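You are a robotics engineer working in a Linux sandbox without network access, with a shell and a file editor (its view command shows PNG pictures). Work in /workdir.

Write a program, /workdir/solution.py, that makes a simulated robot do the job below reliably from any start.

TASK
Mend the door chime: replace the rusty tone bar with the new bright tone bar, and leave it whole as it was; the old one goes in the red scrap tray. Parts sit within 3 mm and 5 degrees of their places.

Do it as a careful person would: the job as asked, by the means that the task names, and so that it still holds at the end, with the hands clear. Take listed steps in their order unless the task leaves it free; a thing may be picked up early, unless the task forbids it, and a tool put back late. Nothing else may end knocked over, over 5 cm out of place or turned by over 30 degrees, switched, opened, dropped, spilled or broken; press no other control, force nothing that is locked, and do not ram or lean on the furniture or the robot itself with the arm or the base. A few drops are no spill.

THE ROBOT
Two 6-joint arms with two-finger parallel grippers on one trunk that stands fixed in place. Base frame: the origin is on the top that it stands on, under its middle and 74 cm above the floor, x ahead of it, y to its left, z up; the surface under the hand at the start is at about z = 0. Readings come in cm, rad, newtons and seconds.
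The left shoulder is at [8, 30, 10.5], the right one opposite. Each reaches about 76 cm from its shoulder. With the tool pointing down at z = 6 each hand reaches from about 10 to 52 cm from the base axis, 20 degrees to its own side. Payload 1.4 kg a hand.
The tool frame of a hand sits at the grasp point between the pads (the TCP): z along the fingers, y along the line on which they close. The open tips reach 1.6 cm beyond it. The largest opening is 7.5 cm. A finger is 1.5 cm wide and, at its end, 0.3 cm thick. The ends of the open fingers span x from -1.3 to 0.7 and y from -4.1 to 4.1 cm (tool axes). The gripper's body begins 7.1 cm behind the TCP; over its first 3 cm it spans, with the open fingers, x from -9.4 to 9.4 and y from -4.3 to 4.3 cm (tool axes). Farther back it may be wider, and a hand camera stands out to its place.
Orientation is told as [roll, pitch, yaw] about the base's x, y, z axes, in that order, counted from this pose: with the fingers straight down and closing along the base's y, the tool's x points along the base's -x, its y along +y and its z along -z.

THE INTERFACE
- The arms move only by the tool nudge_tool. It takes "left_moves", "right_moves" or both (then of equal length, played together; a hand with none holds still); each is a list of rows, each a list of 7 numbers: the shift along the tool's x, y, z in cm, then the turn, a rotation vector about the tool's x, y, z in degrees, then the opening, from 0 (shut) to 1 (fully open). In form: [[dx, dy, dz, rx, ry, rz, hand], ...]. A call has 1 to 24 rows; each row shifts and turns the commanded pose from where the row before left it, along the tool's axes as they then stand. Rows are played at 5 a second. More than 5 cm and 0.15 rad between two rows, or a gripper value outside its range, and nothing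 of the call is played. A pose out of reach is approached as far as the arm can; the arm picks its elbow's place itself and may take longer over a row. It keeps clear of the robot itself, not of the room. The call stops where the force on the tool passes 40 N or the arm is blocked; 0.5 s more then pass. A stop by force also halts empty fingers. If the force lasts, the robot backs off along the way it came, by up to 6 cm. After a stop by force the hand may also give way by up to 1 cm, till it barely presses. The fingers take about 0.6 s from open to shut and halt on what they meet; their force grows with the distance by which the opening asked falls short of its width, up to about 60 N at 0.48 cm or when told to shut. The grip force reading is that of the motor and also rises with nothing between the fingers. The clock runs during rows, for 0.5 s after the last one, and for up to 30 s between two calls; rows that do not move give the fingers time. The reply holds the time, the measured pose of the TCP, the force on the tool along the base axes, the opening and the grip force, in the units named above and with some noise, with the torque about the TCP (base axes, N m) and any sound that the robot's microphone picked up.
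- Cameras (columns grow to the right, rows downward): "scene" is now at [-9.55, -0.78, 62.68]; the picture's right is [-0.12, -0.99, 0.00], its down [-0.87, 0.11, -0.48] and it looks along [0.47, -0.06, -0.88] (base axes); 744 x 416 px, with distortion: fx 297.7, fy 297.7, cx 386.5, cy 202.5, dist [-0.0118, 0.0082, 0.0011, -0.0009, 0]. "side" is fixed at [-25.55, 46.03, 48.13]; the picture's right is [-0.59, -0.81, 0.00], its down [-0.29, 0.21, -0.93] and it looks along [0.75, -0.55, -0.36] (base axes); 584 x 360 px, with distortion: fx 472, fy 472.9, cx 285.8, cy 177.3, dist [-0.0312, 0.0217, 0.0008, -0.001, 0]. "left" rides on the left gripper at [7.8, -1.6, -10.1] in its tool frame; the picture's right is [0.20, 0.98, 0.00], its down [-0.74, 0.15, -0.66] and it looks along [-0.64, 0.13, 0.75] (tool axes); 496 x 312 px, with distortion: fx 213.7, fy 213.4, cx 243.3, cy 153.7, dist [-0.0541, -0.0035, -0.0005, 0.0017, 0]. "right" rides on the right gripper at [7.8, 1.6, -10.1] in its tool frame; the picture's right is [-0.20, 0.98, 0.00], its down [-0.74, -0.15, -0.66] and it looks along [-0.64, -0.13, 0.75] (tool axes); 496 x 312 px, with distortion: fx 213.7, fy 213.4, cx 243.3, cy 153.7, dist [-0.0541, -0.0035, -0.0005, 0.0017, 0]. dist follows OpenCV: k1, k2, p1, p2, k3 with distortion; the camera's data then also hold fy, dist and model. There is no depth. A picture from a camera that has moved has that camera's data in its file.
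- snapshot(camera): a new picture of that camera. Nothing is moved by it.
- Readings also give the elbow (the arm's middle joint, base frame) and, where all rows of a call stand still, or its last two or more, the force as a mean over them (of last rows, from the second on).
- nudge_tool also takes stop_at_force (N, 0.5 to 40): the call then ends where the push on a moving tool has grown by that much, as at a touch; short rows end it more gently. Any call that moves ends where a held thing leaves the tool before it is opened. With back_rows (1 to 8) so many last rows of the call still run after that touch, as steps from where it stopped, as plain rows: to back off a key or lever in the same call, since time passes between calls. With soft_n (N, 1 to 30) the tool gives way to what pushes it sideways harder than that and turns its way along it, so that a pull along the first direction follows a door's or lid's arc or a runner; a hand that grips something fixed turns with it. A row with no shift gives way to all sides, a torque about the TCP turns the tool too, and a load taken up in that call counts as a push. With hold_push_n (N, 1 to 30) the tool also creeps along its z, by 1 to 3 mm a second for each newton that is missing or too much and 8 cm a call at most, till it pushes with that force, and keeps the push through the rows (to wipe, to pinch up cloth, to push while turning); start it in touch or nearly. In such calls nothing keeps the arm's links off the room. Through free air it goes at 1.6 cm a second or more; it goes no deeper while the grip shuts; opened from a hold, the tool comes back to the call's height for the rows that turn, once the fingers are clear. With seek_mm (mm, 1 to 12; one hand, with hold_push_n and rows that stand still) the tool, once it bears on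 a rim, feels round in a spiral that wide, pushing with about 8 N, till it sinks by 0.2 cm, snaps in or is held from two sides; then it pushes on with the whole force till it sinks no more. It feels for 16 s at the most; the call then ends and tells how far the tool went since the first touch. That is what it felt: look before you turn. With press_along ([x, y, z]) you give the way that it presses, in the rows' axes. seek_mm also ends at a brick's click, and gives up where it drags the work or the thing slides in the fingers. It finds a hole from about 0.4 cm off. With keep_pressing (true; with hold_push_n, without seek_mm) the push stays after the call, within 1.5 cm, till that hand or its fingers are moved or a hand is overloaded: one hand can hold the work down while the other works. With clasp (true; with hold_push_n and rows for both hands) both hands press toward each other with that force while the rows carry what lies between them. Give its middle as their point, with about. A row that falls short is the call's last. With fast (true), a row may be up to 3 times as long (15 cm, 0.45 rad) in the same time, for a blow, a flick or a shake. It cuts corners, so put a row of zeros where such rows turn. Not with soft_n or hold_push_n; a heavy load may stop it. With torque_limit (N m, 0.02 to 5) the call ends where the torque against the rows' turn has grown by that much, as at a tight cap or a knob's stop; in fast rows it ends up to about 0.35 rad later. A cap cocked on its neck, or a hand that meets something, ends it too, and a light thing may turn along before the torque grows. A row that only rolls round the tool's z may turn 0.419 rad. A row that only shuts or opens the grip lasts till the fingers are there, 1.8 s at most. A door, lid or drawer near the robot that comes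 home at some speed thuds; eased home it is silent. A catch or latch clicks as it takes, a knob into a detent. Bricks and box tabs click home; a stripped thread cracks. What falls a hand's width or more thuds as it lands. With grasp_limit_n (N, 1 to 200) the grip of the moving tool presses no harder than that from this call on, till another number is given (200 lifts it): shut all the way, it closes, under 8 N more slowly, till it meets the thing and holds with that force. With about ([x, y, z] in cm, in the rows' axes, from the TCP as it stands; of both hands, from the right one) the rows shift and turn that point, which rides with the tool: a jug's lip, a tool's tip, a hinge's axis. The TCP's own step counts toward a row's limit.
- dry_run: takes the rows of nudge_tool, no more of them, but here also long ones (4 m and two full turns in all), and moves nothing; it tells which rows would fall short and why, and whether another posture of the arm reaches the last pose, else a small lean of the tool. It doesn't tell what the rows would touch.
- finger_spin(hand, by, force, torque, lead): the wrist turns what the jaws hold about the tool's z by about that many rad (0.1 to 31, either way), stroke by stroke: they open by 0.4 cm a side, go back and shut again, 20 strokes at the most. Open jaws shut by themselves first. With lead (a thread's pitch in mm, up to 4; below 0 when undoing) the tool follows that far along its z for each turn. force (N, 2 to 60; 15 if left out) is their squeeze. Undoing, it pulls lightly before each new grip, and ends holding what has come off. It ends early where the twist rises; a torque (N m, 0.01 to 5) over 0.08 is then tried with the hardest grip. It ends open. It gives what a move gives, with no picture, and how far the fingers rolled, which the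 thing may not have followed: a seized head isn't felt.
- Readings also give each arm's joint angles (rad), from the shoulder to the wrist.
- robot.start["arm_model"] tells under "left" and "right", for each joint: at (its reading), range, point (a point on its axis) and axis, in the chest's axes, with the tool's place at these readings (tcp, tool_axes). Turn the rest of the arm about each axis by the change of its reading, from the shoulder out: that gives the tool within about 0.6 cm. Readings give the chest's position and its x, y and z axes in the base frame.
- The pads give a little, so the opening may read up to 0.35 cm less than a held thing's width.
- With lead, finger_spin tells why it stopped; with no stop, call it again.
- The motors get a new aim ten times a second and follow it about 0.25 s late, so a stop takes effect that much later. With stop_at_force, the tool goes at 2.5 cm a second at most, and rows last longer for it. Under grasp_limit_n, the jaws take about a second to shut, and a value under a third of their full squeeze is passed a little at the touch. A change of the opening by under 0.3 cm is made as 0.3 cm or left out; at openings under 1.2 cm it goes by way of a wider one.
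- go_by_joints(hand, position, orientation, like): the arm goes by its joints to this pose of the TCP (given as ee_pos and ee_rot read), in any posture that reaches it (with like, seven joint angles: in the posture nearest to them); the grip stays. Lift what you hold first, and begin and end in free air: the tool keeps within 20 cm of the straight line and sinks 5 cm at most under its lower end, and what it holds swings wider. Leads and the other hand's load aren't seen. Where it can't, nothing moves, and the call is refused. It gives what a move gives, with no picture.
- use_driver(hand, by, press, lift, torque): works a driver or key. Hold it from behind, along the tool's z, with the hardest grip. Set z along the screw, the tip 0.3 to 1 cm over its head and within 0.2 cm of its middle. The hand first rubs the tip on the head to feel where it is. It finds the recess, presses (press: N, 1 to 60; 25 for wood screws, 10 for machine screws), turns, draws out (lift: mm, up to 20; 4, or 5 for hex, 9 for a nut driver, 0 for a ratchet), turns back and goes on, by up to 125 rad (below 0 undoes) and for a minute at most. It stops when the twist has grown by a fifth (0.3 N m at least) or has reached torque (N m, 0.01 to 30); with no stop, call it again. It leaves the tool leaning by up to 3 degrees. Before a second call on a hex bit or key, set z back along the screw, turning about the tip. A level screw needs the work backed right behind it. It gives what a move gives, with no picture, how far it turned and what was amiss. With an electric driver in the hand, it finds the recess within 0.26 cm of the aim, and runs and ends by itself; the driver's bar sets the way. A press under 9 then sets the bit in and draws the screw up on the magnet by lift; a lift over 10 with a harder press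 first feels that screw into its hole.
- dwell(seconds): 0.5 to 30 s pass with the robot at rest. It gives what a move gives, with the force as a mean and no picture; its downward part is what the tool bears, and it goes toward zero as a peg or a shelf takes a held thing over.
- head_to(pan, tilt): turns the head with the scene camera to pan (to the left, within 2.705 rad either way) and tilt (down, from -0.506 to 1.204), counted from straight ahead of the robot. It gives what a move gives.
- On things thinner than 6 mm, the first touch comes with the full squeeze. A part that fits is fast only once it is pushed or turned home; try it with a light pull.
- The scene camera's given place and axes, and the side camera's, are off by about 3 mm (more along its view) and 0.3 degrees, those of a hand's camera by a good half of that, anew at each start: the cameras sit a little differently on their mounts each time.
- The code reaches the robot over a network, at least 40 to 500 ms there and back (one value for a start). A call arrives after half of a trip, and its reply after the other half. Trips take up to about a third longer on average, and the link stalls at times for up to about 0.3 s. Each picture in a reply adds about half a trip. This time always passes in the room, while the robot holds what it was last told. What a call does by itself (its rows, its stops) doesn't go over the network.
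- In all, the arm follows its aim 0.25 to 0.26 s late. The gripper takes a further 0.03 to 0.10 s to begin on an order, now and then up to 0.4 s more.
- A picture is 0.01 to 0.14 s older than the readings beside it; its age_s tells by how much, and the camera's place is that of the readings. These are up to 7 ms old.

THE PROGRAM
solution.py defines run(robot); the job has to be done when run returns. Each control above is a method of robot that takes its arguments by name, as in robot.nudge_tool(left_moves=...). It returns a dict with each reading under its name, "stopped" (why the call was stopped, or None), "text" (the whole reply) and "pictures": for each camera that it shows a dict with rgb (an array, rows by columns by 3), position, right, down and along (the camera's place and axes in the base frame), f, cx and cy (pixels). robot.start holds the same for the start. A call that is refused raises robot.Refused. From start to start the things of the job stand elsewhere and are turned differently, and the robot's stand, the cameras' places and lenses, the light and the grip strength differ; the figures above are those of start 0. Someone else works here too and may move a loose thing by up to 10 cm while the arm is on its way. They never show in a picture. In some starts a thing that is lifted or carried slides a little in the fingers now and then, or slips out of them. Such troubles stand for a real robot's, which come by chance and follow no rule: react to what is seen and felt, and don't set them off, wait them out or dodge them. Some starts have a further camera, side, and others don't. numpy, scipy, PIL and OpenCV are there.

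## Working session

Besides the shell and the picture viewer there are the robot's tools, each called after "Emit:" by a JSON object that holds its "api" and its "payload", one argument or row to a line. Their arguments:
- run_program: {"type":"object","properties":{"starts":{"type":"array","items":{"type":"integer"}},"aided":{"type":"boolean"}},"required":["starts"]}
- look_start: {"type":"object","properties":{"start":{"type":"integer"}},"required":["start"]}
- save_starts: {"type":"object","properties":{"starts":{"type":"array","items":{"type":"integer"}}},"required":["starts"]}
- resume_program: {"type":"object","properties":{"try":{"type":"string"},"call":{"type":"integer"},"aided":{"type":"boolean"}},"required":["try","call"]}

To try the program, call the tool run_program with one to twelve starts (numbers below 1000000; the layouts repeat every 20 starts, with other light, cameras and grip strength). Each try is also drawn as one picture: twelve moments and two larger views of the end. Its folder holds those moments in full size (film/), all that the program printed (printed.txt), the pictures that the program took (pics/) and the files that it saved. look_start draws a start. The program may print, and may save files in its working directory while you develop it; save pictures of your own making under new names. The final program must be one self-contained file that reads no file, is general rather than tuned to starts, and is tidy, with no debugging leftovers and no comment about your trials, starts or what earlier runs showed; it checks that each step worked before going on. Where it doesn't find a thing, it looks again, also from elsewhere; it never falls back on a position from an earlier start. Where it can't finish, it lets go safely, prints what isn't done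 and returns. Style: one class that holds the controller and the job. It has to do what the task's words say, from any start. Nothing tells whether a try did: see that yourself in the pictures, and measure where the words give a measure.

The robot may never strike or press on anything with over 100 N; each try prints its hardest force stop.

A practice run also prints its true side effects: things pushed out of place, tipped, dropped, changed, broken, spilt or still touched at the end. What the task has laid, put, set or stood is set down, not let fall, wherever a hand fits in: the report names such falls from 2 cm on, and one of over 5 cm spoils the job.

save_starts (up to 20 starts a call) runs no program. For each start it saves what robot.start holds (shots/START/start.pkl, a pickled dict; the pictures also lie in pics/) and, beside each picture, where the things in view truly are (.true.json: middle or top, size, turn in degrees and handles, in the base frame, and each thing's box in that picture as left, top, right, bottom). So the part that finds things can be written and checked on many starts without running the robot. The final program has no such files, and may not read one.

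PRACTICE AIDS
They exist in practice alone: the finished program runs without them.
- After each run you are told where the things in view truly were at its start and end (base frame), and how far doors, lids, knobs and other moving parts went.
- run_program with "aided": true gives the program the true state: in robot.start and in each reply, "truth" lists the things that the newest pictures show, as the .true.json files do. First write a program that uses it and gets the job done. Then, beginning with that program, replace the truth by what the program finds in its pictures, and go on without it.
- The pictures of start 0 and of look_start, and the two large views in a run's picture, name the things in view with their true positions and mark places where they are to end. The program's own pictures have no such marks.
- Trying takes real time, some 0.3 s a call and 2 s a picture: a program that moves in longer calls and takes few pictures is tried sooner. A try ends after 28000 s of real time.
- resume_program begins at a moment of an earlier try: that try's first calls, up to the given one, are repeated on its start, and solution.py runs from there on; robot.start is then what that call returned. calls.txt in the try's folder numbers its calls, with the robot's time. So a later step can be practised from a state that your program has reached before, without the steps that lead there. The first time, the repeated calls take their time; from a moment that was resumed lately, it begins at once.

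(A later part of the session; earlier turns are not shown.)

```bash
cd /workdir && awk '$1>=108' runs/011_start20/log.txt | grep -v " look right" | cut -c1-170 | sed -n 1,135p
```

```text
108 114.4 move r tip [-2.64 -25.24 4.74] lead [0.14 -0.25 0.12] F [0.2 0.4 -0.1] w 3.80 off [-0.14 0.25 -0.12]
109 114.4 see bright bar sc 1.00 sup 65 at [-2.69 -25.69 1.90][-1.2 -0.2 -0.1] x [-0.19 -0.18 -0.10][-1.2 -0.2 -0.1]
110 115.8 move r tip [-2.60 -25.50 2.86] lead [-0.07 -0.18 -0.20] F [0.9 0.2 0.5] w 3.80 off [0.07 0.18 0.20]
111 115.8 see bright bar sc 0.99 sup 74 at [-2.66 -25.53 1.90][-1.3 -0.2 0.1] x [0.03 0.15 -0.00][-0.1 -0.0 0.2]
115 119.7 settled r tip [-2.52 -25.61 2.65] lead [0.14 -0.07 0.12] F [-0.4 0.1 -0.9] w 3.30 off [0.13 -0.07 -0.00]
116 120.7 sink r tip [-2.39 -25.56 2.32] lead [-0.08 -0.07 -0.15] F [-0.1 -0.6 0.8] w 3.30 off [0.25 -0.02 0.72]
117 121.7 sink r tip [-2.60 -25.52 1.78] lead [-0.05 -0.10 -0.19] F [-0.1 -0.4 0.6] w 3.30 off [0.04 0.02 0.18]
118 122.5 sink r tip [-2.67 -25.57 1.59] lead [-0.01 -0.07 -0.15] F [0.3 0.4 0.3] w 3.30 off [-0.03 -0.02 -0.01]
119 122.5 see bright bar sc 1.00 sup 81 at [-2.70 -25.58 1.92][-1.3 -0.1 0.0] x [-0.04 -0.05 0.02][0.0 0.0 -0.1]
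120 123.7 gripped r tip [-2.62 -25.58 1.56] lead [-0.06 -0.06 -0.12] F [-0.7 -0.6 0.8] w 2.11 
121 128.8 move r tip [-4.16 -0.02 5.53] lead [0.15 0.04 -0.04] F [-0.6 -0.3 -1.4] w 2.11 thing [-4.16 -0.04 5.89][0.2 0.3 0.1] off [-0.15 -0.04 0.04]
122 128.8 see bright bar sc 0.99 sup 54 at [-4.18 -0.06 5.86][0.5 0.3 0.0] x [0.02 0.02 -0.07][0.1 0.2 -0.0]
128 133.9 settled r tip [-3.95 -0.04 5.06] lead [0.02 0.02 0.41] F [-0.6 -0.4 -0.7] w 2.11 thing [-3.94 -0.02 5.35][-0.2 -0.3 -0.2] off [0.06 -0.02 -0.00]
129 133.9 see bright bar sc 0.97 sup 53 at [-4.03 -0.03 5.37][-0.0 -0.4 -0.1] x [0.02 0.02 -0.07][0.1 0.2 -0.0]
130 135.0 sink r tip [-3.96 -0.02 4.93] lead [0.00 0.02 0.24] F [0.1 0.5 -0.3] w 2.11 thing [-3.95 -0.01 5.22][-0.0 -0.4 -0.2] off [0.04 -0.01 2.62]
131 135.8 sink r tip [-3.94 0.08 4.71] lead [-0.05 -0.07 0.16] F [0.4 0.1 -0.2] w 2.11 thing [-3.93 0.09 5.00][0.1 -0.5 -0.0] off [0.06 0.09 2.40]
132 136.6 sink r tip [-4.01 -0.05 4.36] lead [-0.03 0.01 0.21] F [1.6 0.8 0.0] w 2.11 thing [-4.00 -0.04 4.65][0.1 -0.5 -0.2] off [-0.01 -0.04 2.05]
133 137.3 sink r tip [-4.04 -0.02 4.11] lead [0.01 0.01 0.15] F [0.2 -0.7 -0.2] w 2.11 thing [-4.03 -0.01 4.41][0.0 -0.5 -0.0] off [-0.05 -0.01 1.81]
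134 138.1 sink r tip [-3.98 0.01 3.96] lead [-0.02 -0.01 0.00] F [0.4 -0.4 0.1] w 2.11 thing [-3.97 0.02 4.25][0.1 -0.7 -0.1] off [0.01 0.02 1.65]
135 138.9 sink r tip [-3.96 0.01 3.80] lead [-0.05 -0.02 -0.14] F [0.2 1.0 -1.1] w 2.11 thing [-3.95 0.02 4.09][0.3 -0.7 -0.1] off [0.03 0.02 1.49]
136 139.8 sink r tip [-4.01 0.04 3.49] lead [-0.02 -0.07 -0.13] F [0.6 0.8 0.3] w 2.11 thing [-4.00 0.05 3.78][0.3 -0.8 -0.1] off [-0.02 0.04 1.18]
137 140.6 sink r tip [-4.01 0.01 3.35] lead [-0.00 -0.07 -0.29] F [0.1 0.0 1.4] w 2.11 thing [-4.00 0.02 3.64][0.3 -0.8 -0.1] off [-0.02 0.02 1.04]
138 141.4 sink r tip [-4.01 0.02 3.30] lead [0.01 -0.09 -0.54] F [0.6 0.7 3.6] w 2.11 thing [-4.00 0.03 3.59][0.4 -0.8 -0.1] off [-0.02 0.03 0.99]
139 142.2 sink r tip [-3.97 -0.04 3.28] lead [-0.01 -0.04 -0.82] F [-1.4 -0.5 5.0] w 2.11 thing [-3.97 -0.03 3.57][0.4 -0.8 -0.2] off [0.02 -0.04 0.97]
140 142.9 sink r tip [-3.99 0.03 3.29] lead [0.01 -0.08 -1.13] F [0.3 0.2 7.3] w 2.11 thing [-3.99 0.04 3.58][0.5 -1.1 -0.1] off [-0.01 0.03 0.98]
142 143.9 see bright bar sc 1.00 sup 55 at [-4.04 -0.03 3.68][-0.3 -1.3 -0.1] x [0.02 0.00 -0.04][-0.8 0.3 0.0]
145 146.4 see bright bar sc 0.93 sup 66 at [-4.03 -0.00 3.65][-0.3 -0.0 -0.0] x [-0.03 -0.00 0.05][-0.3 -0.0 -0.0]
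146 148.4 move r tip [0.19 5.22 6.97] lead [-0.17 0.10 -0.53] F [0.4 -0.6 -0.3] w 3.30 off [0.16 -0.08 0.52]
147 148.4 see keeper sc 1.00 sup 38 at [0.01 5.28 2.50][0.0 -0.0 0.0] x [-0.01 -0.01 0.00][0.0 -0.0 0.0]
148 149.9 move r tip [0.19 5.37 4.70] lead [-0.18 0.00 -0.36] F [0.7 -0.3 0.2] w 3.30 off [0.17 0.08 0.35]
149 149.9 see keeper sc 1.00 sup 40 at [0.00 5.29 2.51][0.0 -0.0 0.0] x [-0.01 0.00 0.00][-0.0 -0.0 0.0]
151 151.8 settled r tip [-0.11 5.34 4.22] lead [0.02 -0.03 -0.01] F [-0.8 -1.2 -0.2] w 2.70 off [-0.10 0.05 -0.13]
152 152.7 sink r tip [0.11 5.45 3.94] lead [-0.13 -0.16 -0.33] F [0.1 0.0 0.6] w 2.70 off [0.11 0.16 1.09]
153 153.7 sink r tip [0.01 5.34 3.26] lead [-0.11 -0.15 -0.25] F [0.1 -0.5 0.5] w 2.70 off [0.01 0.05 0.41]
154 154.5 sink r tip [-0.04 5.29 2.89] lead [-0.08 -0.13 -0.21] F [0.2 0.1 -0.1] w 2.70 off [-0.03 0.00 0.04]
155 154.5 see keeper sc 0.75 sup 30 at [0.00 5.29 2.51][-0.0 -0.0 0.0] x [0.00 -0.00 0.00][-0.0 -0.0 0.0]
155 154.5 MISHAP the keeper is no longer in its place
157 157.3 move r tip [0.01 5.51 6.58] lead [-0.06 -0.15 0.27] F [-0.4 0.5 0.3] w 3.80 off [0.07 0.15 -0.25]
158 158.3 move r tip [0.02 5.41 6.28] lead [-0.02 -0.13 0.18] F [-0.1 0.7 1.3] w 3.20 off [0.02 0.13 -0.17]
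159 158.3 see keeper sc 1.00 sup 40 at [0.01 5.27 2.51][0.0 -0.0 -0.0] x [0.01 -0.01 0.00][-0.0 0.0 -0.0]
160 159.7 move r tip [0.01 5.48 4.41] lead [0.02 -0.19 -0.03] F [0.0 -0.3 -0.1] w 3.20 off [0.00 0.20 0.06]
161 159.7 see keeper sc 1.00 sup 40 at [-0.01 5.27 2.51][-0.0 -0.0 0.0] x [-0.01 -0.00 0.00][-0.0 -0.0 0.0]
162 160.8 settled r tip [0.04 5.32 4.36] lead [-0.03 -0.21 0.02] F [0.5 0.4 0.0] w 2.70 off [0.05 0.04 0.00]
163 161.8 sink r tip [-0.03 5.19 3.71] lead [-0.00 -0.11 0.07] F [0.7 1.4 0.3] w 2.70 off [-0.02 -0.08 0.86]
164 162.8 sink r tip [-0.03 5.27 3.34] lead [0.01 -0.13 -0.16] F [-0.2 0.5 0.8] w 2.70 off [-0.02 -0.00 0.49]
165 163.6 sink r tip [-0.01 5.33 2.99] lead [0.01 -0.18 -0.20] F [0.6 -0.1 -0.4] w 2.70 off [-0.01 0.05 0.13]
166 164.3 sink r tip [0.04 5.35 2.97] lead [-0.03 -0.23 -0.33] F [0.4 0.5 0.2] w 2.70 off [0.04 0.07 0.11]
167 165.1 sink r tip [-0.01 5.31 2.78] lead [-0.01 -0.24 -0.29] F [0.6 1.0 1.9] w 2.70 off [-0.01 0.03 -0.08]
168 165.1 see keeper sc 0.91 sup 36 at [-0.01 5.30 2.51][-0.0 -0.0 0.0] x [-0.01 0.02 0.00][-0.0 -0.0 0.0]
169 167.4 gripped r tip [-0.13 5.25 2.82] lead [0.07 -0.18 -0.33] F [1.7 0.7 2.2] w 1.38 
170 170.2 move r tip [-4.05 -3.84 6.07] lead [0.08 -0.22 0.08] F [0.8 0.8 0.6] w 1.48 thing [-4.05 -3.79 5.77][-0.2 -0.1 -0.0] off [-0.06 0.21 -0.08]
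171 170.2 see keeper sc 1.00 sup 12 at [-4.12 -3.71 5.80][-0.1 -0.2 0.1] x [0.04 0.00 -0.04][0.0 -0.0 0.0]
173 172.2 settled r tip [-4.04 -4.04 5.73] lead [0.13 -0.20 0.06] F [0.5 -0.4 0.2] w 1.51 thing [-4.00 -3.99 5.38][-0.1 -0.0 0.1] off [-0.00 0.01 0.03]
174 172.2 see keeper sc 1.00 sup 12 at [-4.06 -3.99 5.41][0.1 -0.2 -0.1] x [0.04 0.00 -0.04][0.0 -0.0 0.0]
175 173.4 sink r tip [-4.01 -4.01 5.54] lead [0.10 -0.24 -0.07] F [-0.3 0.5 0.7] w 1.51 thing [-3.97 -3.97 5.19][0.1 -0.1 -0.1] off [0.02 0.03 2.29]
176 174.2 sink r tip [-4.03 -4.10 5.27] lead [0.11 -0.17 -0.11] F [0.8 0.1 0.2] w 1.51 thing [-3.99 -4.05 4.93][0.1 -0.2 -0.1] off [0.00 -0.05 2.03]
177 174.9 sink r tip [-4.00 -4.05 5.00] lead [0.07 -0.18 -0.14] F [0.9 0.0 0.1] w 1.51 thing [-3.96 -4.00 4.65][0.1 -0.3 -0.1] off [0.03 -0.00 1.75]
178 175.7 sink r tip [-3.99 -4.02 4.97] lead [0.05 -0.20 -0.41] F [0.3 1.1 1.8] w 1.51 thing [-3.95 -3.98 4.62][0.2 -0.4 -0.1] off [0.04 0.02 1.72]
179 176.5 sink r tip [-4.00 -4.03 4.49] lead [0.03 -0.20 -0.24] F [1.0 0.2 -0.2] w 1.51 thing [-3.96 -3.98 4.15][0.4 -0.5 -0.1] off [0.02 0.01 1.25]
180 177.3 sink r tip [-4.00 -3.99 4.13] lead [0.01 -0.25 -0.18] F [0.5 0.1 2.7] w 1.51 thing [-3.96 -3.94 3.79][0.2 -0.4 -0.1] off [0.03 0.05 0.89]
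181 178.1 sink r tip [-3.98 -3.99 4.12] lead [-0.03 -0.28 -0.47] F [-0.1 0.3 4.5] w 1.51 thing [-3.94 -3.94 3.78][0.3 -0.5 -0.1] off [0.04 0.05 0.88]
182 178.9 sink r tip [-4.00 -3.94 4.09] lead [-0.04 -0.36 -0.74] F [0.1 1.3 7.3] w 1.51 thing [-3.96 -3.89 3.75][0.3 -0.5 0.0] off [0.02 0.10 0.85]
183 179.7 sink r tip [-3.94 -4.01 4.09] lead [-0.09 -0.34 -1.04] F [-0.1 0.5 6.1] w 1.51 thing [-3.90 -3.96 3.74][0.8 -1.1 -0.1] off [0.07 0.01 0.84]
185 180.6 see keeper sc 1.00 sup 12 at [-3.97 -3.91 3.90][0.8 -1.3 -0.1] x [0.03 -0.00 -0.03][0.0 -0.0 -0.0]
187 183.3 push r tip [-3.92 -3.94 4.15] lead [-0.04 -0.23 -0.89] F [0.2 0.9 5.9] w 1.48 thing [-3.89 -3.90 3.82][0.5 -0.6 -0.1] 
188 184.2 push r tip [-3.89 -3.97 4.10] lead [-0.06 -0.20 -1.45] F [-0.9 0.4 11.5] w 1.48 thing [-3.86 -3.93 3.76][0.7 -1.0 -0.2] 
189   HEARD snap
189 185.2 push r tip [-3.94 -3.96 3.96] lead [-0.01 -0.23 -1.92] F [-0.4 1.2 12.5] w 1.48 thing [-3.90 -3.91 3.62][0.7 -1.2 -0.2] 
193 188.6 see keeper sc 1.00 sup 40 at [-4.02 -4.02 3.90][0.0 -0.0 0.0] x [-0.02 -0.02 -0.00][0.0 -0.0 0.0]
194 191.3 move r tip [0.07 8.18 6.52] lead [-0.03 -0.06 -0.10] F [-0.8 -0.4 0.1] w 3.20 off [0.02 0.04 0.07]
195 191.3 see keeper sc 1.00 sup 40 at [0.06 8.12 2.50][0.0 -0.0 -0.2] x [-0.00 -0.01 0.00][0.0 -0.0 0.0]
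196 192.8 move r tip [-0.04 8.21 4.22] lead [0.08 -0.06 0.14] F [2.3 0.7 0.7] w 3.20 off [-0.09 0.09 -0.12]
197 192.8 see keeper sc 1.00 sup 42 at [0.04 8.13 2.51][0.0 -0.0 0.0] x [-0.02 0.02 0.00][-0.0 0.0 0.0]
198 193.9 settled r tip [0.01 8.12 4.28] lead [0.11 -0.04 0.20] F [-0.8 0.0 -0.1] w 2.68 off [-0.03 -0.01 -0.07]
199 194.9 sink r tip [0.18 8.24 4.13] lead [-0.03 -0.13 -0.24] F [-0.5 0.5 0.1] w 2.68 off [0.13 0.10 1.28]
200 195.8 sink r tip [-0.02 8.18 3.40] lead [0.06 -0.12 -0.09] F [0.5 0.2 1.2] w 2.68 off [-0.05 0.04 0.55]
201 196.6 sink r tip [0.06 8.24 3.08] lead [0.02 -0.20 -0.21] F [1.9 0.8 0.6] w 2.68 off [0.01 0.10 0.23]
202 197.4 sink r tip [0.00 8.17 2.81] lead [0.06 -0.20 -0.12] F [-0.2 0.3 2.0] w 2.68 off [-0.04 0.03 -0.04]
203 197.4 see keeper sc 0.93 sup 39 at [0.04 8.15 2.51][0.0 -0.0 0.0] x [-0.00 0.01 0.00][-0.0 -0.0 0.0]
204 199.5 gripped r tip [0.06 8.00 2.80] lead [0.02 -0.09 -0.14] F [-0.6 -0.5 0.9] w 1.38 
205 201.7 move r tip [-4.12 4.15 5.97] lead [0.11 -0.24 0.21] F [0.2 0.2 -0.2] w 1.48 thing [-4.12 4.30 5.68][-0.1 0.1 0.0] off [-0.12 0.30 -0.17]
206 201.7 see keeper sc 0.91 sup 11 at [-4.22 4.37 5.51][-0.0 0.0 0.1] x [0.03 -0.00 -0.15][0.0 -0.0 0.0]
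207 202.8 settled r tip [-4.03 3.82 5.75] lead [0.12 -0.21 0.27] F [0.4 0.2 -0.9] w 1.51 thing [-4.00 3.96 5.31][-0.2 0.2 0.1] off [0.00 -0.03 -0.04]
208 202.8 see keeper sc 1.00 sup 11 at [-4.10 3.98 5.33][-0.2 0.1 0.2] x [0.03 -0.00 -0.13][0.0 -0.0 0.0]
208 202.8 settled r tip [-4.06 3.87 5.72] lead [0.12 -0.21 0.27] F [0.4 0.2 -0.9] w 1.51 thing [-4.03 4.01 5.30][-0.3 0.2 0.2] off [-0.02 0.02 -0.05]
209 202.8 see keeper sc 0.94 sup 11 at [-4.10 3.98 5.32][-0.2 0.1 0.2] x [0.04 -0.00 -0.13][0.0 -0.0 0.0]
210 204.3 sink r tip [-4.00 3.82 5.40] lead [0.10 -0.20 0.30] F [0.5 0.2 -0.4] w 1.51 thing [-3.97 3.96 4.98][-0.2 0.0 0.2] off [0.04 -0.04 2.08]
211 205.1 sink r tip [-3.99 3.81 5.21] lead [0.08 -0.18 0.20] F [0.3 0.4 0.7] w 1.51 thing [-3.95 3.95 4.79][-0.1 0.0 0.1] off [0.05 -0.04 1.89]
212 205.9 sink r tip [-3.98 3.84 5.16] lead [0.05 -0.18 -0.05] F [0.8 0.7 2.7] w 1.51 thing [-3.94 3.98 4.74][0.0 -0.1 0.1] off [0.05 -0.02 1.84]
213 206.7 sink r tip [-3.98 3.83 5.19] lead [0.02 -0.16 -0.38] F [0.4 0.1 2.9] w 1.51 thing [-3.94 3.97 4.77][0.2 -0.3 0.1] off [0.05 -0.03 1.87]
214 207.4 sink r tip [-4.01 3.87 5.17] lead [0.03 -0.18 -0.66] F [-0.2 0.2 4.1] w 1.51 thing [-3.96 4.02 4.75][0.5 -0.6 0.1] off [0.01 0.00 1.85]
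216 208.4 see keeper sc 0.92 sup 8 at [-4.08 3.85 4.90][0.3 -0.6 0.2] x [0.03 -0.01 -0.13][-0.0 -0.0 -0.0]
216 208.4 see keeper sc 1.00 sup 10 at [-4.06 3.77 5.00][0.3 -0.6 0.2] x [0.01 -0.08 -0.00][0.0 0.0 0.0]
219 211.3 settled r tip [-4.04 3.95 5.70] lead [0.13 0.06 -0.03] F [-0.8 -0.4 0.0] w 1.51 thing [-4.00 4.00 5.37][-0.1 0.1 -0.0] off [0.00 0.01 0.02]
220 211.3 see keeper sc 1.00 sup 12 at [-4.01 3.92 5.37][0.0 -0.2 -0.2] x [0.01 0.01 -0.01][0.0 -0.0 0.0]
222 213.2 settled r tip [-4.05 3.98 5.71] lead [0.08 0.09 -0.05] F [-1.2 -0.1 -0.3] w 1.51 thing [-4.01 4.04 5.38][-0.1 -0.0 0.0] off [-0.01 0.05 0.03]
223 213.2 see keeper sc 1.00 sup 12 at [-4.09 4.03 5.37][0.0 -0.2 -0.0] x [0.01 0.01 -0.00][0.0 -0.0 0.0]
224 214.4 sink r tip [-3.94 4.12 5.64] lead [-0.03 -0.07 -0.29] F [-0.8 -1.8 0.6] w 1.51 thing [-3.89 4.19 5.31][0.2 -0.3 0.0] off [0.11 0.18 2.41]
225 215.2 sink r tip [-4.06 4.05 5.13] lead [0.01 -0.10 -0.07] F [0.5 -0.1 -0.9] w 1.51 thing [-4.01 4.11 4.80][0.0 -0.1 0.0] off [-0.01 0.11 1.90]
226 216.0 sink r tip [-4.02 4.07 4.89] lead [-0.02 -0.20 -0.13] F [0.6 -0.1 0.4] w 1.51 thing [-3.97 4.14 4.56][0.0 -0.2 0.1] off [0.02 0.14 1.66]
227 216.8 sink r tip [-3.97 3.98 4.55] lead [-0.09 -0.19 -0.09] F [0.5 0.2 0.8] w 1.51 thing [-3.92 4.04 4.22][0.2 -0.3 -0.0] off [0.07 0.04 1.32]
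228 217.6 sink r tip [-3.98 3.99 4.30] lead [-0.13 -0.23 -0.14] F [0.2 0.8 0.4] w 1.51 thing [-3.94 4.06 3.97][0.4 -0.2 0.1] off [0.06 0.05 1.07]
229 218.4 sink r tip [-3.97 3.99 4.23] lead [-0.18 -0.25 -0.37] F [0.2 0.0 4.3] w 1.51 thing [-3.93 4.05 3.90][0.4 -0.3 0.1] off [0.07 0.04 1.00]
230 219.1 sink r tip [-3.98 4.00 4.22] lead [-0.21 -0.29 -0.66] F [0.0 0.8 6.3] w 1.51 thing [-3.93 4.07 3.89][0.6 -0.5 0.2] off [0.06 0.05 0.99]
231 219.9 sink r tip [-3.97 4.00 4.21] lead [-0.25 -0.32 -0.95] F [0.8 1.6 7.6] w 1.51 thing [-3.92 4.07 3.88][0.8 -0.8 0.2] off [0.06 0.04 0.98]
233 220.9 see keeper sc 1.00 sup 12 at [-4.01 4.09 3.93][0.8 -1.0 0.2] x [-0.00 0.01 -0.00][0.0 0.0 0.0]
235 223.7 push r tip [-3.95 4.01 4.22] lead [-0.14 -0.21 -0.81] F [1.1 1.6 4.6] w 1.48 thing [-3.91 4.08 3.89][0.7 -0.9 0.2] 
236 224.7 push r tip [-3.96 4.05 4.19] lead [-0.13 -0.25 -1.38] F [0.2 1.0 8.3] w 1.48 thing [-3.91 4.12 3.86][0.9 -1.2 0.2] 
237 225.7 push r tip [-3.88 4.03 4.14] lead [-0.19 -0.22 -1.94] F [0.1 0.5 11.2] w 1.48 thing [-3.83 4.10 3.82][1.3 -1.7 0.1] 
238   HEARD snap
238 226.7 push r tip [-3.97 4.03 4.02] lead [-0.11 -0.22 -2.42] F [-1.4 1.2 14.2] w 1.48 thing [-3.91 4.10 3.70][1.3 -1.6 0.1] 
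242 230.1 see keeper sc 1.00 sup 40 at [-4.00 3.98 3.90][0.0 0.0 0.0] x [0.00 -0.02 -0.00][0.0 0.0 0.0]
243 232.6 move r tip [-17.90 6.85 8.14] lead [0.02 -0.21 0.10] F [0.4 -0.5 0.4] w 5.20 off [0.01 0.16 -0.06]
244 232.6 see cover sc 1.00 sup 326 at [-18.05 6.66 0.17][0.2 0.4 0.1] x [-0.13 -0.05 0.13][-0.0 0.1 0.0]
245 234.1 move r tip [-18.04 6.81 6.35] lead [0.05 -0.13 -0.05] F [1.6 1.1 0.5] w 5.20 off [-0.02 0.17 0.12]
246 234.1 see cover sc 1.00 sup 330 at [-18.02 6.66 0.15][0.2 0.4 0.1] x [0.03 0.01 -0.02][0.0 0.0 -0.0]
246 234.1 settled r tip [-18.06 6.75 6.29] lead [0.05 -0.13 -0.05] F [1.6 1.1 0.5] w 5.20 off [-0.06 0.10 0.08]
247 235.5 sink r tip [-17.99 6.77 5.88] lead [0.03 -0.19 -0.21] F [0.5 0.3 0.6] w 4.68 off [0.01 0.12 1.23]
248 236.5 sink r tip [-17.95 6.70 5.26] lead [-0.01 -0.18 -0.17] F [0.7 0.8 0.5] w 4.68 off [0.05 0.04 0.62]
249 237.2 sink r tip [-18.03 6.66 4.75] lead [0.04 -0.17 -0.14] F [0.5 -0.1 0.4] w 4.68 off [-0.04 0.00 0.11]
250 238.0 sink r tip [-17.99 6.74 4.66] lead [0.03 -0.25 -0.20] F [0.2 -0.5 0.9] w 4.68 off [0.00 0.08 0.02]
251 238.0 see cover sc 0.98 sup 305 at [-18.00 6.69 0.13][0.2 0.4 -0.1] x [0.02 0.03 -0.02][-0.0 -0.0 -0.1]
252 239.4 gripped r tip [-17.98 6.74 4.53] lead [-0.01 -0.23 -0.12] F [-0.8 0.5 2.6] w 3.54 
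253 244.1 move r tip [-0.16 0.16 7.82] lead [0.18 -0.10 0.23] F [-0.8 0.0 -1.2] w 3.54 thing [-0.17 0.09 3.43][-0.0 0.1 -0.4] off [-0.16 0.09 -0.17]
254 244.1 see cover sc 0.99 sup 315 at [-0.24 0.18 3.46][0.1 0.1 -0.3] x [0.02 0.01 0.02][-0.0 0.1 -0.0]
260 249.2 settled r tip [-0.04 0.07 7.46] lead [0.23 -0.07 0.79] F [-1.0 -0.5 -1.9] w 3.54 thing [-0.03 0.01 3.09][0.0 0.1 -0.1] off [-0.02 0.01 -0.01]
261 249.2 see cover sc 0.99 sup 315 at [-0.08 -0.02 3.10][0.1 -0.1 -0.1] x [0.02 0.01 0.02][-0.0 0.1 -0.0]
262 250.3 sink r tip [0.03 0.09 7.36] lead [0.19 -0.09 0.59] F [2.0 2.4 -1.5] w 3.54 thing [0.07 0.04 2.98][0.1 -0.3 -0.1] off [0.04 0.03 1.98]
263 251.1 sink r tip [-0.03 0.09 7.09] lead [0.21 -0.12 0.56] F [0.6 -0.3 -1.5] w 3.54 thing [-0.00 0.05 2.71][0.1 -0.1 -0.1] off [-0.01 0.03 1.71]
264 251.9 sink r tip [-0.00 0.07 6.78] lead [0.19 -0.12 0.57] F [0.2 0.6 -1.4] w 3.54 thing [0.02 0.02 2.40][0.1 -0.1 -0.1] off [0.01 0.01 1.40]
265 252.7 sink r tip [0.01 -0.06 6.53] lead [0.17 -0.01 0.52] F [0.9 1.3 1.3] w 3.54 thing [0.06 -0.12 2.15][-0.1 -0.3 -0.1] off [0.02 -0.11 1.15]
266 253.5 sink r tip [0.00 -0.03 6.51] lead [0.16 0.04 0.24] F [1.8 0.3 1.5] w 3.54 thing [0.05 -0.09 2.13][-0.1 -0.3 -0.1] off [0.01 -0.08 1.13]
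267 254.3 sink r tip [-0.01 -0.00 6.47] lead [0.16 0.07 -0.02] F [0.6 0.9 3.5] w 3.54 thing [0.04 -0.06 2.09][-0.1 -0.3 -0.1] off [0.00 -0.05 1.09]
268 255.1 sink r tip [-0.01 -0.01 6.46] lead [0.16 0.11 -0.31] F [2.0 1.8 4.7] w 3.54 thing [0.04 -0.06 2.08][-0.0 -0.3 -0.1] off [0.00 -0.06 1.08]
270 256.0 see cover sc 1.00 sup 317 at [-0.06 -0.06 2.22][0.1 -0.6 -0.1] x [0.02 0.01 0.02][-0.0 0.1 -0.0]
```

```bash
cd /workdir && awk '$1>=270' runs/011_start20/log.txt | grep  "push\|HEARD\|MISHAP\|see" | cut -c1-170; echo; grep "push\|HEARD\|MISHAP" runs/011_start26/log.txt | cut -c1-150 | tail -75 | awk 'NR%1==0' | cut -c1-150 | sed -n '1,22p;62,80p'
```

```text
270 256.0 see cover sc 1.00 sup 317 at [-0.06 -0.06 2.22][0.1 -0.6 -0.1] x [0.02 0.01 0.02][-0.0 0.1 -0.0]
272 258.4 push r tip [-0.01 -0.07 6.56] lead [0.17 0.01 -0.23] F [2.3 1.4 3.2] w 3.54 thing [0.05 -0.11 2.18][0.1 -0.6 -0.2] 
273 259.5 push r tip [-0.05 -0.09 6.49] lead [0.22 0.03 -0.77] F [2.1 1.7 5.9] w 3.54 thing [0.02 -0.13 2.12][0.2 -0.7 -0.3] 
274 260.5 push r tip [-0.06 -0.07 6.44] lead [0.24 0.02 -1.32] F [2.1 2.0 7.8] w 3.56 thing [0.05 -0.09 2.06][0.4 -1.1 -0.2] 
275 261.7 push r tip [-0.02 -0.05 6.42] lead [0.22 0.00 -1.91] F [3.1 2.6 12.3] w 3.56 thing [0.10 -0.06 2.05][0.6 -1.4 -0.2] 
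276 262.9 push r tip [-0.05 -0.07 6.45] lead [0.27 0.03 -2.55] F [2.6 2.9 16.2] w 3.56 thing [0.12 -0.08 2.08][0.7 -2.0 -0.3] 
277 263.8 push r tip [-0.11 -0.09 6.47] lead [0.35 0.06 -3.17] F [1.8 3.0 17.5] w 3.56 thing [0.10 -0.07 2.10][1.0 -2.5 -0.2] 
278 264.8 push r tip [-0.13 -0.04 6.44] lead [0.37 0.01 -3.74] F [3.1 2.9 22.3] w 3.56 thing [0.08 -0.02 2.07][1.0 -2.5 -0.2] 
279 265.9 push r tip [-0.15 -0.07 6.43] lead [0.40 0.04 -4.34] F [2.3 2.4 24.6] w 3.56 thing [0.08 -0.03 2.06][1.2 -2.8 -0.2] 
280 267.1 push r tip [-0.19 -0.05 6.39] lead [0.45 0.02 -4.90] F [1.3 1.7 27.0] w 3.56 thing [0.07 -0.01 2.02][1.2 -3.1 -0.1] 
281 268.2 push r tip [-0.31 -0.14 6.28] lead [0.57 0.11 -5.39] F [0.8 3.1 29.7] w 3.56 thing [-0.05 -0.10 1.91][1.2 -3.1 -0.1] 
285 272.2 see cover sc 1.00 sup 313 at [0.02 -0.13 2.16][0.0 -0.1 -0.2] x [0.01 -0.13 0.16][0.0 -0.1 -0.2]
285 272.2 MISHAP the cover is not home
289 275.8 see cover sc 1.00 sup 331 at [0.02 -0.16 2.15][-0.0 -0.0 -0.2] x [0.00 -0.02 -0.01][-0.1 0.1 -0.0]
291 277.5 see cover sc 1.00 sup 331 at [0.01 -0.17 2.15][-0.1 -0.0 -0.2] x [-0.01 -0.00 -0.00][-0.1 -0.0 0.0]
297 282.2 see cover sc 1.00 sup 311 at [0.03 -0.15 2.12][-0.1 -0.1 -0.3] x [0.02 0.02 -0.03][0.0 -0.1 -0.1]
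300 284.5 see cover sc 0.99 sup 315 at [-0.11 0.01 3.05][0.1 0.2 -0.1] x [0.02 -0.01 0.00][-0.0 0.1 0.0]
301 284.5 see cover sc 0.99 sup 315 at [-0.13 0.00 3.04][0.1 0.2 -0.1] x [0.02 -0.01 0.01][-0.0 0.1 0.0]
302 284.5 see cover sc 0.99 sup 315 at [-0.13 0.01 3.04][0.1 0.2 -0.1] x [0.02 -0.01 0.01][-0.0 0.1 0.0]
311 292.2 see cover sc 1.00 sup 317 at [-0.07 -0.06 2.14][0.0 -0.2 -0.1] x [0.02 -0.01 0.00][-0.0 0.1 0.0]
313 294.3 push r tip [-0.01 -0.13 6.64] lead [0.10 0.08 -0.50] F [1.4 1.4 4.2] w 3.54 thing [0.02 -0.10 2.12][-0.0 -0.2 -0.2] 
314 295.3 push r tip [-0.06 -0.08 6.58] lead [0.16 0.04 -1.04] F [1.9 1.8 7.1] w 3.54 thing [-0.01 -0.04 2.06][0.2 -0.5 -0.1] 
315 296.3 push r tip [-0.04 -0.13 6.49] lead [0.14 0.09 -1.56] F [1.3 1.6 9.9] w 3.54 thing [0.03 -0.09 1.98][0.2 -0.6 -0.2] 
316 297.3 push r tip [-0.05 -0.11 6.47] lead [0.16 0.08 -2.14] F [1.4 2.9 11.9] w 3.54 thing [0.05 -0.06 1.96][0.4 -1.0 -0.2] 
317 298.3 push r tip [-0.06 -0.11 6.45] lead [0.18 0.09 -2.72] F [2.5 0.1 15.4] w 3.56 thing [0.08 -0.03 1.94][0.7 -1.4 -0.3] 
318 299.4 push r tip [-0.03 -0.10 6.40] lead [0.17 0.08 -3.27] F [2.0 1.6 17.6] w 3.56 thing [0.12 -0.01 1.89][0.8 -1.7 -0.1] 
319 300.4 push r tip [0.00 -0.13 6.35] lead [0.14 0.12 -3.82] F [0.7 0.8 20.5] w 3.56 thing [0.19 -0.02 1.84][1.1 -2.0 -0.3] 
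320 301.6 push r tip [-0.05 -0.07 6.32] lead [0.20 0.06 -4.39] F [1.0 1.4 22.4] w 3.56 thing [0.16 0.06 1.81][1.2 -2.3 -0.2] 
321   HEARD snap
321 302.8 push r tip [-0.02 0.02 6.15] lead [0.18 -0.02 -4.82] F [0.4 0.4 25.0] w 3.59 thing [0.21 0.16 1.64][1.4 -2.6 -0.1] 
325 306.9 see cover sc 1.00 sup 304 at [-0.02 -0.09 2.03][-0.0 -0.0 -0.2] x [-0.02 -0.08 0.03][-0.0 -0.0 -0.2]

 13   HEARD pop
 39   HEARD pop
 64   HEARD pop
194 191.9 push r tip [-4.05 -3.85 4.17] lead [0.19 0.28 -0.94] F [-1.3 -0.9 7.7] w 1.50 thing [-4.10 -4.04 3.95][-0.9 0.7 -0.2] 
195 192.9 push r tip [-4.06 -3.85 4.13] lead [0.20 0.29 -1.50] F [-1.6 1.5 12.0] w 1.50 thing [-4.11 -4.04 3.91][-0.9 0.5 -0.3] 
196   HEARD snap
196 193.9 push r tip [-4.05 -3.87 4.02] lead [0.19 0.32 -1.99] F [-1.0 -0.5 14.8] w 1.50 thing [-4.10 -4.06 3.80][-0.7 0.3 -0.4] 
209 206.1 MISHAP the keeper is no longer in its place
240 234.3 push r tip [-4.04 3.98 4.21] lead [-0.06 -0.13 -1.06] F [-1.0 0.9 7.1] w 1.50 thing [-4.02 4.06 3.83][0.8 -0.5 0.1] 
241 235.3 push r tip [-4.02 3.98 4.17] lead [-0.07 -0.13 -1.62] F [0.0 1.5 12.3] w 1.50 thing [-4.01 4.06 3.80][0.8 -0.5 0.1] 
242 236.6 push r tip [-4.03 3.99 4.14] lead [-0.05 -0.14 -2.19] F [-0.9 0.7 13.6] w 1.50 thing [-4.01 4.07 3.77][1.0 -0.8 0.0] 
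243 237.8 push r tip [-4.05 4.01 4.09] lead [-0.00 -0.16 -2.73] F [-1.5 0.2 16.9] w 1.50 thing [-4.04 4.09 3.71][1.3 -1.5 -0.2] 
244   HEARD snap
244 239.0 push r tip [-4.04 3.99 3.98] lead [-0.01 -0.14 -3.22] F [-3.1 -0.1 18.7] w 1.50 thing [-4.02 4.07 3.60][1.4 -1.3 -0.3] 
274 270.2 push r tip [-0.05 -0.19 6.44] lead [0.08 -0.00 -0.69] F [0.2 0.9 5.3] w 3.56 thing [-0.03 -0.12 2.05][-0.1 0.0 0.2] 
275 271.2 push r tip [-0.13 -0.13 6.40] lead [0.16 -0.06 -1.25] F [2.2 1.7 10.4] w 3.56 thing [-0.10 -0.05 2.01][-0.0 -0.1 0.4] 
276 272.3 push r tip [-0.11 -0.22 6.38] lead [0.15 0.03 -1.83] F [1.2 1.8 12.3] w 3.56 thing [-0.05 -0.13 1.99][0.1 -0.4 0.3] 
277 273.4 push r tip [-0.14 -0.16 6.34] lead [0.19 -0.02 -2.38] F [1.6 2.3 19.0] w 3.56 thing [-0.05 -0.06 1.95][0.2 -0.8 0.3] 
278 274.4 push r tip [-0.12 -0.21 6.34] lead [0.18 0.03 -2.98] F [0.9 2.2 18.8] w 3.56 thing [-0.01 -0.09 1.95][0.5 -1.1 0.2] 
279 275.6 push r tip [-0.16 -0.20 6.32] lead [0.22 0.02 -3.56] F [3.0 3.1 22.4] w 3.56 thing [-0.03 -0.07 1.93][0.6 -1.3 0.2] 
280 276.9 push r tip [-0.27 -0.28 6.17] lead [0.34 0.10 -4.01] F [2.5 2.9 27.6] w 3.56 thing [-0.15 -0.15 1.78][0.6 -1.3 0.2] 
281 278.2 push r tip [-0.28 -0.28 6.15] lead [0.35 0.11 -4.59] F [1.6 2.1 29.6] w 3.56 thing [-0.14 -0.14 1.77][0.7 -1.5 0.2] 
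465 446.8 push r tip [-0.11 -0.02 6.40] lead [0.10 -0.24 -3.61] F [1.1 0.2 23.0] w 3.56 thing [0.08 -0.01 1.86][1.2 -2.1 -0.1] 
466   HEARD snap
466 448.0 push r tip [-0.11 0.03 6.19] lead [0.11 -0.29 -4.00] F [0.9 1.3 25.8] w 3.58 thing [0.10 0.05 1.65][1.3 -2.4 -0.1] 
```

```bash
cd /workdir && awk '$1>=92' runs/011_start28/log.txt | cut -c1-170 | head -50; NC=2 SC=1.5 python3 dev/replay.py 011_start20 155 168 216 233 | tail -1
```

```text
 93  97.5 look right sc 0.95 sup 152 x [-0.07 0.04 0.02][-0.0 0.0 -0.1] g [0.7 0.7 0.7]
 93  97.5 see keeper sc 1.00 sup 28 at [0.14 5.41 2.50][0.0 0.0 0.2] x [0.15 0.01 0.00][0.0 0.0 0.0]
 94 101.5 move r tip [1.09 -23.32 13.10] lead [0.13 -3.20 1.01] F [1.9 1.2 0.7] w 2.71 off [-0.17 3.42 -1.13]
 95 106.0 move l tip [-3.99 0.15 6.75] lead [-0.01 -0.16 -0.31] F [-1.7 2.1 -0.8] w 3.80 off [0.01 0.16 0.31]
 96 106.0 look left sc 0.98 sup 158 x [-0.93 0.39 -0.18][0.4 -3.1 -2.2] g [1.1 1.0 1.1]
 97 107.6 move l tip [-4.12 0.06 4.68] lead [0.14 -0.06 -0.33] F [-1.1 0.3 0.5] w 3.80 off [-0.13 0.06 0.34]
 98 107.6 look left sc 0.96 sup 144 x [0.09 0.08 0.04][-0.0 -0.1 -0.2] g [0.9 0.8 0.8]
 99 109.2 settled l tip [-3.98 -0.00 4.25] lead [0.11 -0.04 -0.21] F [0.3 -0.6 1.7] w 3.30 off [0.01 0.00 -0.10]
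100 110.2 sink l tip [-3.97 -0.12 3.66] lead [0.09 0.09 -0.23] F [0.0 -0.1 -0.3] w 3.30 off [0.02 -0.11 0.37]
101 111.0 sink l tip [-4.02 0.06 3.22] lead [0.13 0.01 -0.08] F [1.0 -2.4 0.0] w 3.30 off [-0.02 0.06 -0.07]
102 111.0 look left sc 0.95 sup 137 x [0.02 0.02 -0.02][-0.1 -0.1 -0.1] g [0.8 0.7 0.8]
103 112.3 gripped l tip [-4.06 0.04 3.10] lead [0.15 0.01 0.02] F [1.1 -1.2 0.4] w 2.11 
104 113.3 pull l tip [-4.01 0.13 3.40] lead [0.10 -0.08 0.32] F [-1.4 0.9 -1.5] w 2.11 thing [-4.01 0.09 3.90][0.1 -0.0 0.1] 
105 114.4 pull l tip [-4.11 0.03 4.22] lead [0.22 0.02 0.11] F [-2.6 3.3 -1.2] w 2.11 thing [-4.11 -0.01 4.72][0.1 0.1 -0.0] 
106 115.6 move l tip [-4.12 0.16 4.87] lead [0.05 -0.11 0.28] F [-2.1 3.4 -1.0] w 2.11 thing [-4.11 0.12 5.37][0.2 0.3 0.2] off [-0.04 0.11 -0.28]
107   STOP stopped in row 11 (left hand): the held thing left the tool; the commanded pose is now the measured one
107 118.4 MISHAP the rusty bar slipped out of the fingers
109 120.8 move l tip [-3.03 14.35 8.99] lead [-0.01 -0.03 0.39] F [-1.8 1.5 -1.6] w 1.09 off [0.00 0.03 -0.39]
110 122.5 move l tip [-2.97 14.35 4.74] lead [-0.03 -0.06 0.15] F [0.1 0.7 -0.5] w 3.80 off [0.03 0.06 -0.14]
111 122.5 look left sc 0.78 sup 45 x [0.08 0.09 0.29][0.3 0.2 -0.1] g [0.9 0.9 0.9]
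111 122.5 see rusty bar sc 0.83 sup 36 at [-3.12 8.31 3.06][-3.2 -0.6 4.3] x [0.01 1.75 0.56][-3.2 -0.5 -0.8]
111 122.5 see rusty bar sc 0.89 sup 41 at [-3.25 9.94 3.15][-8.4 -0.8 3.5] x [-0.06 -0.13 1.25][-8.4 -0.5 -1.7]
111 122.5 see rusty bar sc 0.61 sup 20 at [-2.69 3.12 3.06][1.1 -0.4 5.0] x [0.06 0.06 0.56][1.1 -0.4 4.9]
111 122.5 see rusty bar sc 0.72 sup 35 at [-3.42 12.65 2.79][-7.7 -0.3 3.4] x [-0.07 -0.94 0.89][-7.7 0.0 -1.7]
112 124.8 move l tip [-3.20 10.02 6.07] lead [-0.03 -0.12 -0.08] F [-0.6 0.8 -0.9] w 3.80 off [0.05 0.12 0.06]
113 124.8 look left sc 0.91 sup 70 x [-0.03 -0.03 0.04][0.0 -0.0 0.0] g [0.9 0.9 0.9]
113 124.8 see rusty bar sc 0.80 sup 33 at [-3.23 9.57 3.21][-3.2 -0.3 4.6] x [-0.10 1.18 0.71][-3.2 -0.2 -0.5]
113 124.8 see rusty bar sc 0.68 sup 26 at [-3.38 11.64 2.96][-7.2 -0.2 4.1] x [-0.15 -0.25 1.06][-7.2 0.2 -1.0]
113 124.8 see rusty bar sc 0.51 sup 19 at [-2.87 4.28 3.82][-3.7 -0.4 4.1] x [-0.34 -0.57 1.32][-3.7 -0.2 -1.0]
113 124.8 see rusty bar sc 0.00 sup 0 at [-3.48 15.44 1.20][0.0 0.0 5.1] x [0.00 0.00 0.00][0.0 0.0 0.0]
114 126.5 move l tip [-3.24 9.61 6.08] lead [0.01 -0.08 -0.04] F [-1.7 1.2 -1.1] w 3.80 off [-0.02 0.07 0.03]
115 126.5 look left sc 0.96 sup 69 x [-0.00 -0.00 0.00][-0.0 0.0 0.0] g [1.0 1.0 1.0]
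115 126.5 see rusty bar sc 0.71 sup 30 at [-3.26 9.86 3.21][-3.3 -0.4 4.8] x [-0.01 0.30 0.00][-0.1 -0.1 0.2]
116 128.0 move l tip [-3.27 9.72 4.30] lead [0.02 0.11 -0.36] F [-0.9 -0.9 0.1] w 3.80 off [-0.02 -0.12 0.34]
117 128.0 look left sc 0.96 sup 64 x [-0.00 0.02 0.01][-0.0 0.0 0.0] g [0.9 0.9 0.9]
117 128.0 see rusty bar sc 0.63 sup 30 at [-3.28 9.80 3.29][-3.4 -0.4 5.3] x [-0.03 -0.06 0.08][-0.1 0.0 0.5]
117 128.0 MISHAP the rusty bar is no longer in its place
119 130.7 move l tip [-3.31 9.85 7.76] lead [0.00 0.02 0.38] F [-0.6 1.8 -0.3] w 4.88 off [-0.00 -0.02 -0.38]
120 131.8 move l tip [-3.32 9.76 6.12] lead [0.07 0.09 -0.06] F [-1.4 1.3 -0.8] w 3.80 off [-0.07 -0.09 0.06]
121 131.8 look left sc 0.98 sup 69 x [-0.02 0.00 -0.00][-0.0 -0.0 0.0] g [1.1 1.0 1.0]
121 131.8 see rusty bar sc 0.81 sup 34 at [-3.26 9.92 3.23][-3.4 -0.5 4.9] x [-0.00 0.05 0.02][-0.2 -0.1 0.1]
122 133.4 move l tip [-3.22 9.83 4.27] lead [-0.02 0.06 -0.29] F [-0.4 0.1 1.5] w 3.80 off [0.03 -0.07 0.30]
123 133.4 look left sc 0.96 sup 62 x [0.00 0.02 0.01][-0.0 0.0 -0.0] g [0.9 0.9 0.9]
123 133.4 see rusty bar sc 0.71 sup 34 at [-3.26 9.82 3.27][-3.6 -0.5 5.4] x [-0.01 -0.10 0.04][-0.1 -0.0 0.5]
124 135.0 settled l tip [-3.30 9.91 3.97] lead [0.02 -0.04 -0.22] F [-0.1 0.1 -1.1] w 3.30 off [-0.04 0.11 -0.04]
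125 136.0 sink l tip [-3.20 9.75 3.51] lead [-0.05 0.04 -0.37] F [0.4 -0.2 0.4] w 3.30 off [0.05 -0.05 0.55]
126 136.8 sink l tip [-3.27 9.86 3.01] lead [-0.03 -0.01 -0.30] F [-1.4 1.1 0.3] w 3.30 off [-0.01 0.05 0.04]
127 136.8 look left sc 0.99 sup 60 x [-0.01 -0.00 0.01][-0.0 -0.0 -0.0] g [0.9 0.9 0.9]
127 136.8 see rusty bar sc 0.61 sup 33 at [-3.28 9.81 3.35][-3.6 -0.5 5.8] x [-0.02 -0.01 0.08][-0.1 0.0 0.4]
127 136.8 MISHAP the rusty bar is no longer in its place
The keeper is no longer in its place.
```

```bash
cd /workdir && cp /tmp/a.png /tmp/b.png; NC=2 SC=1.5 python3 dev/replay.py 011_start28 111 113 115 127 | tail -1
```

```text
The rusty bar is no longer in its place.
```

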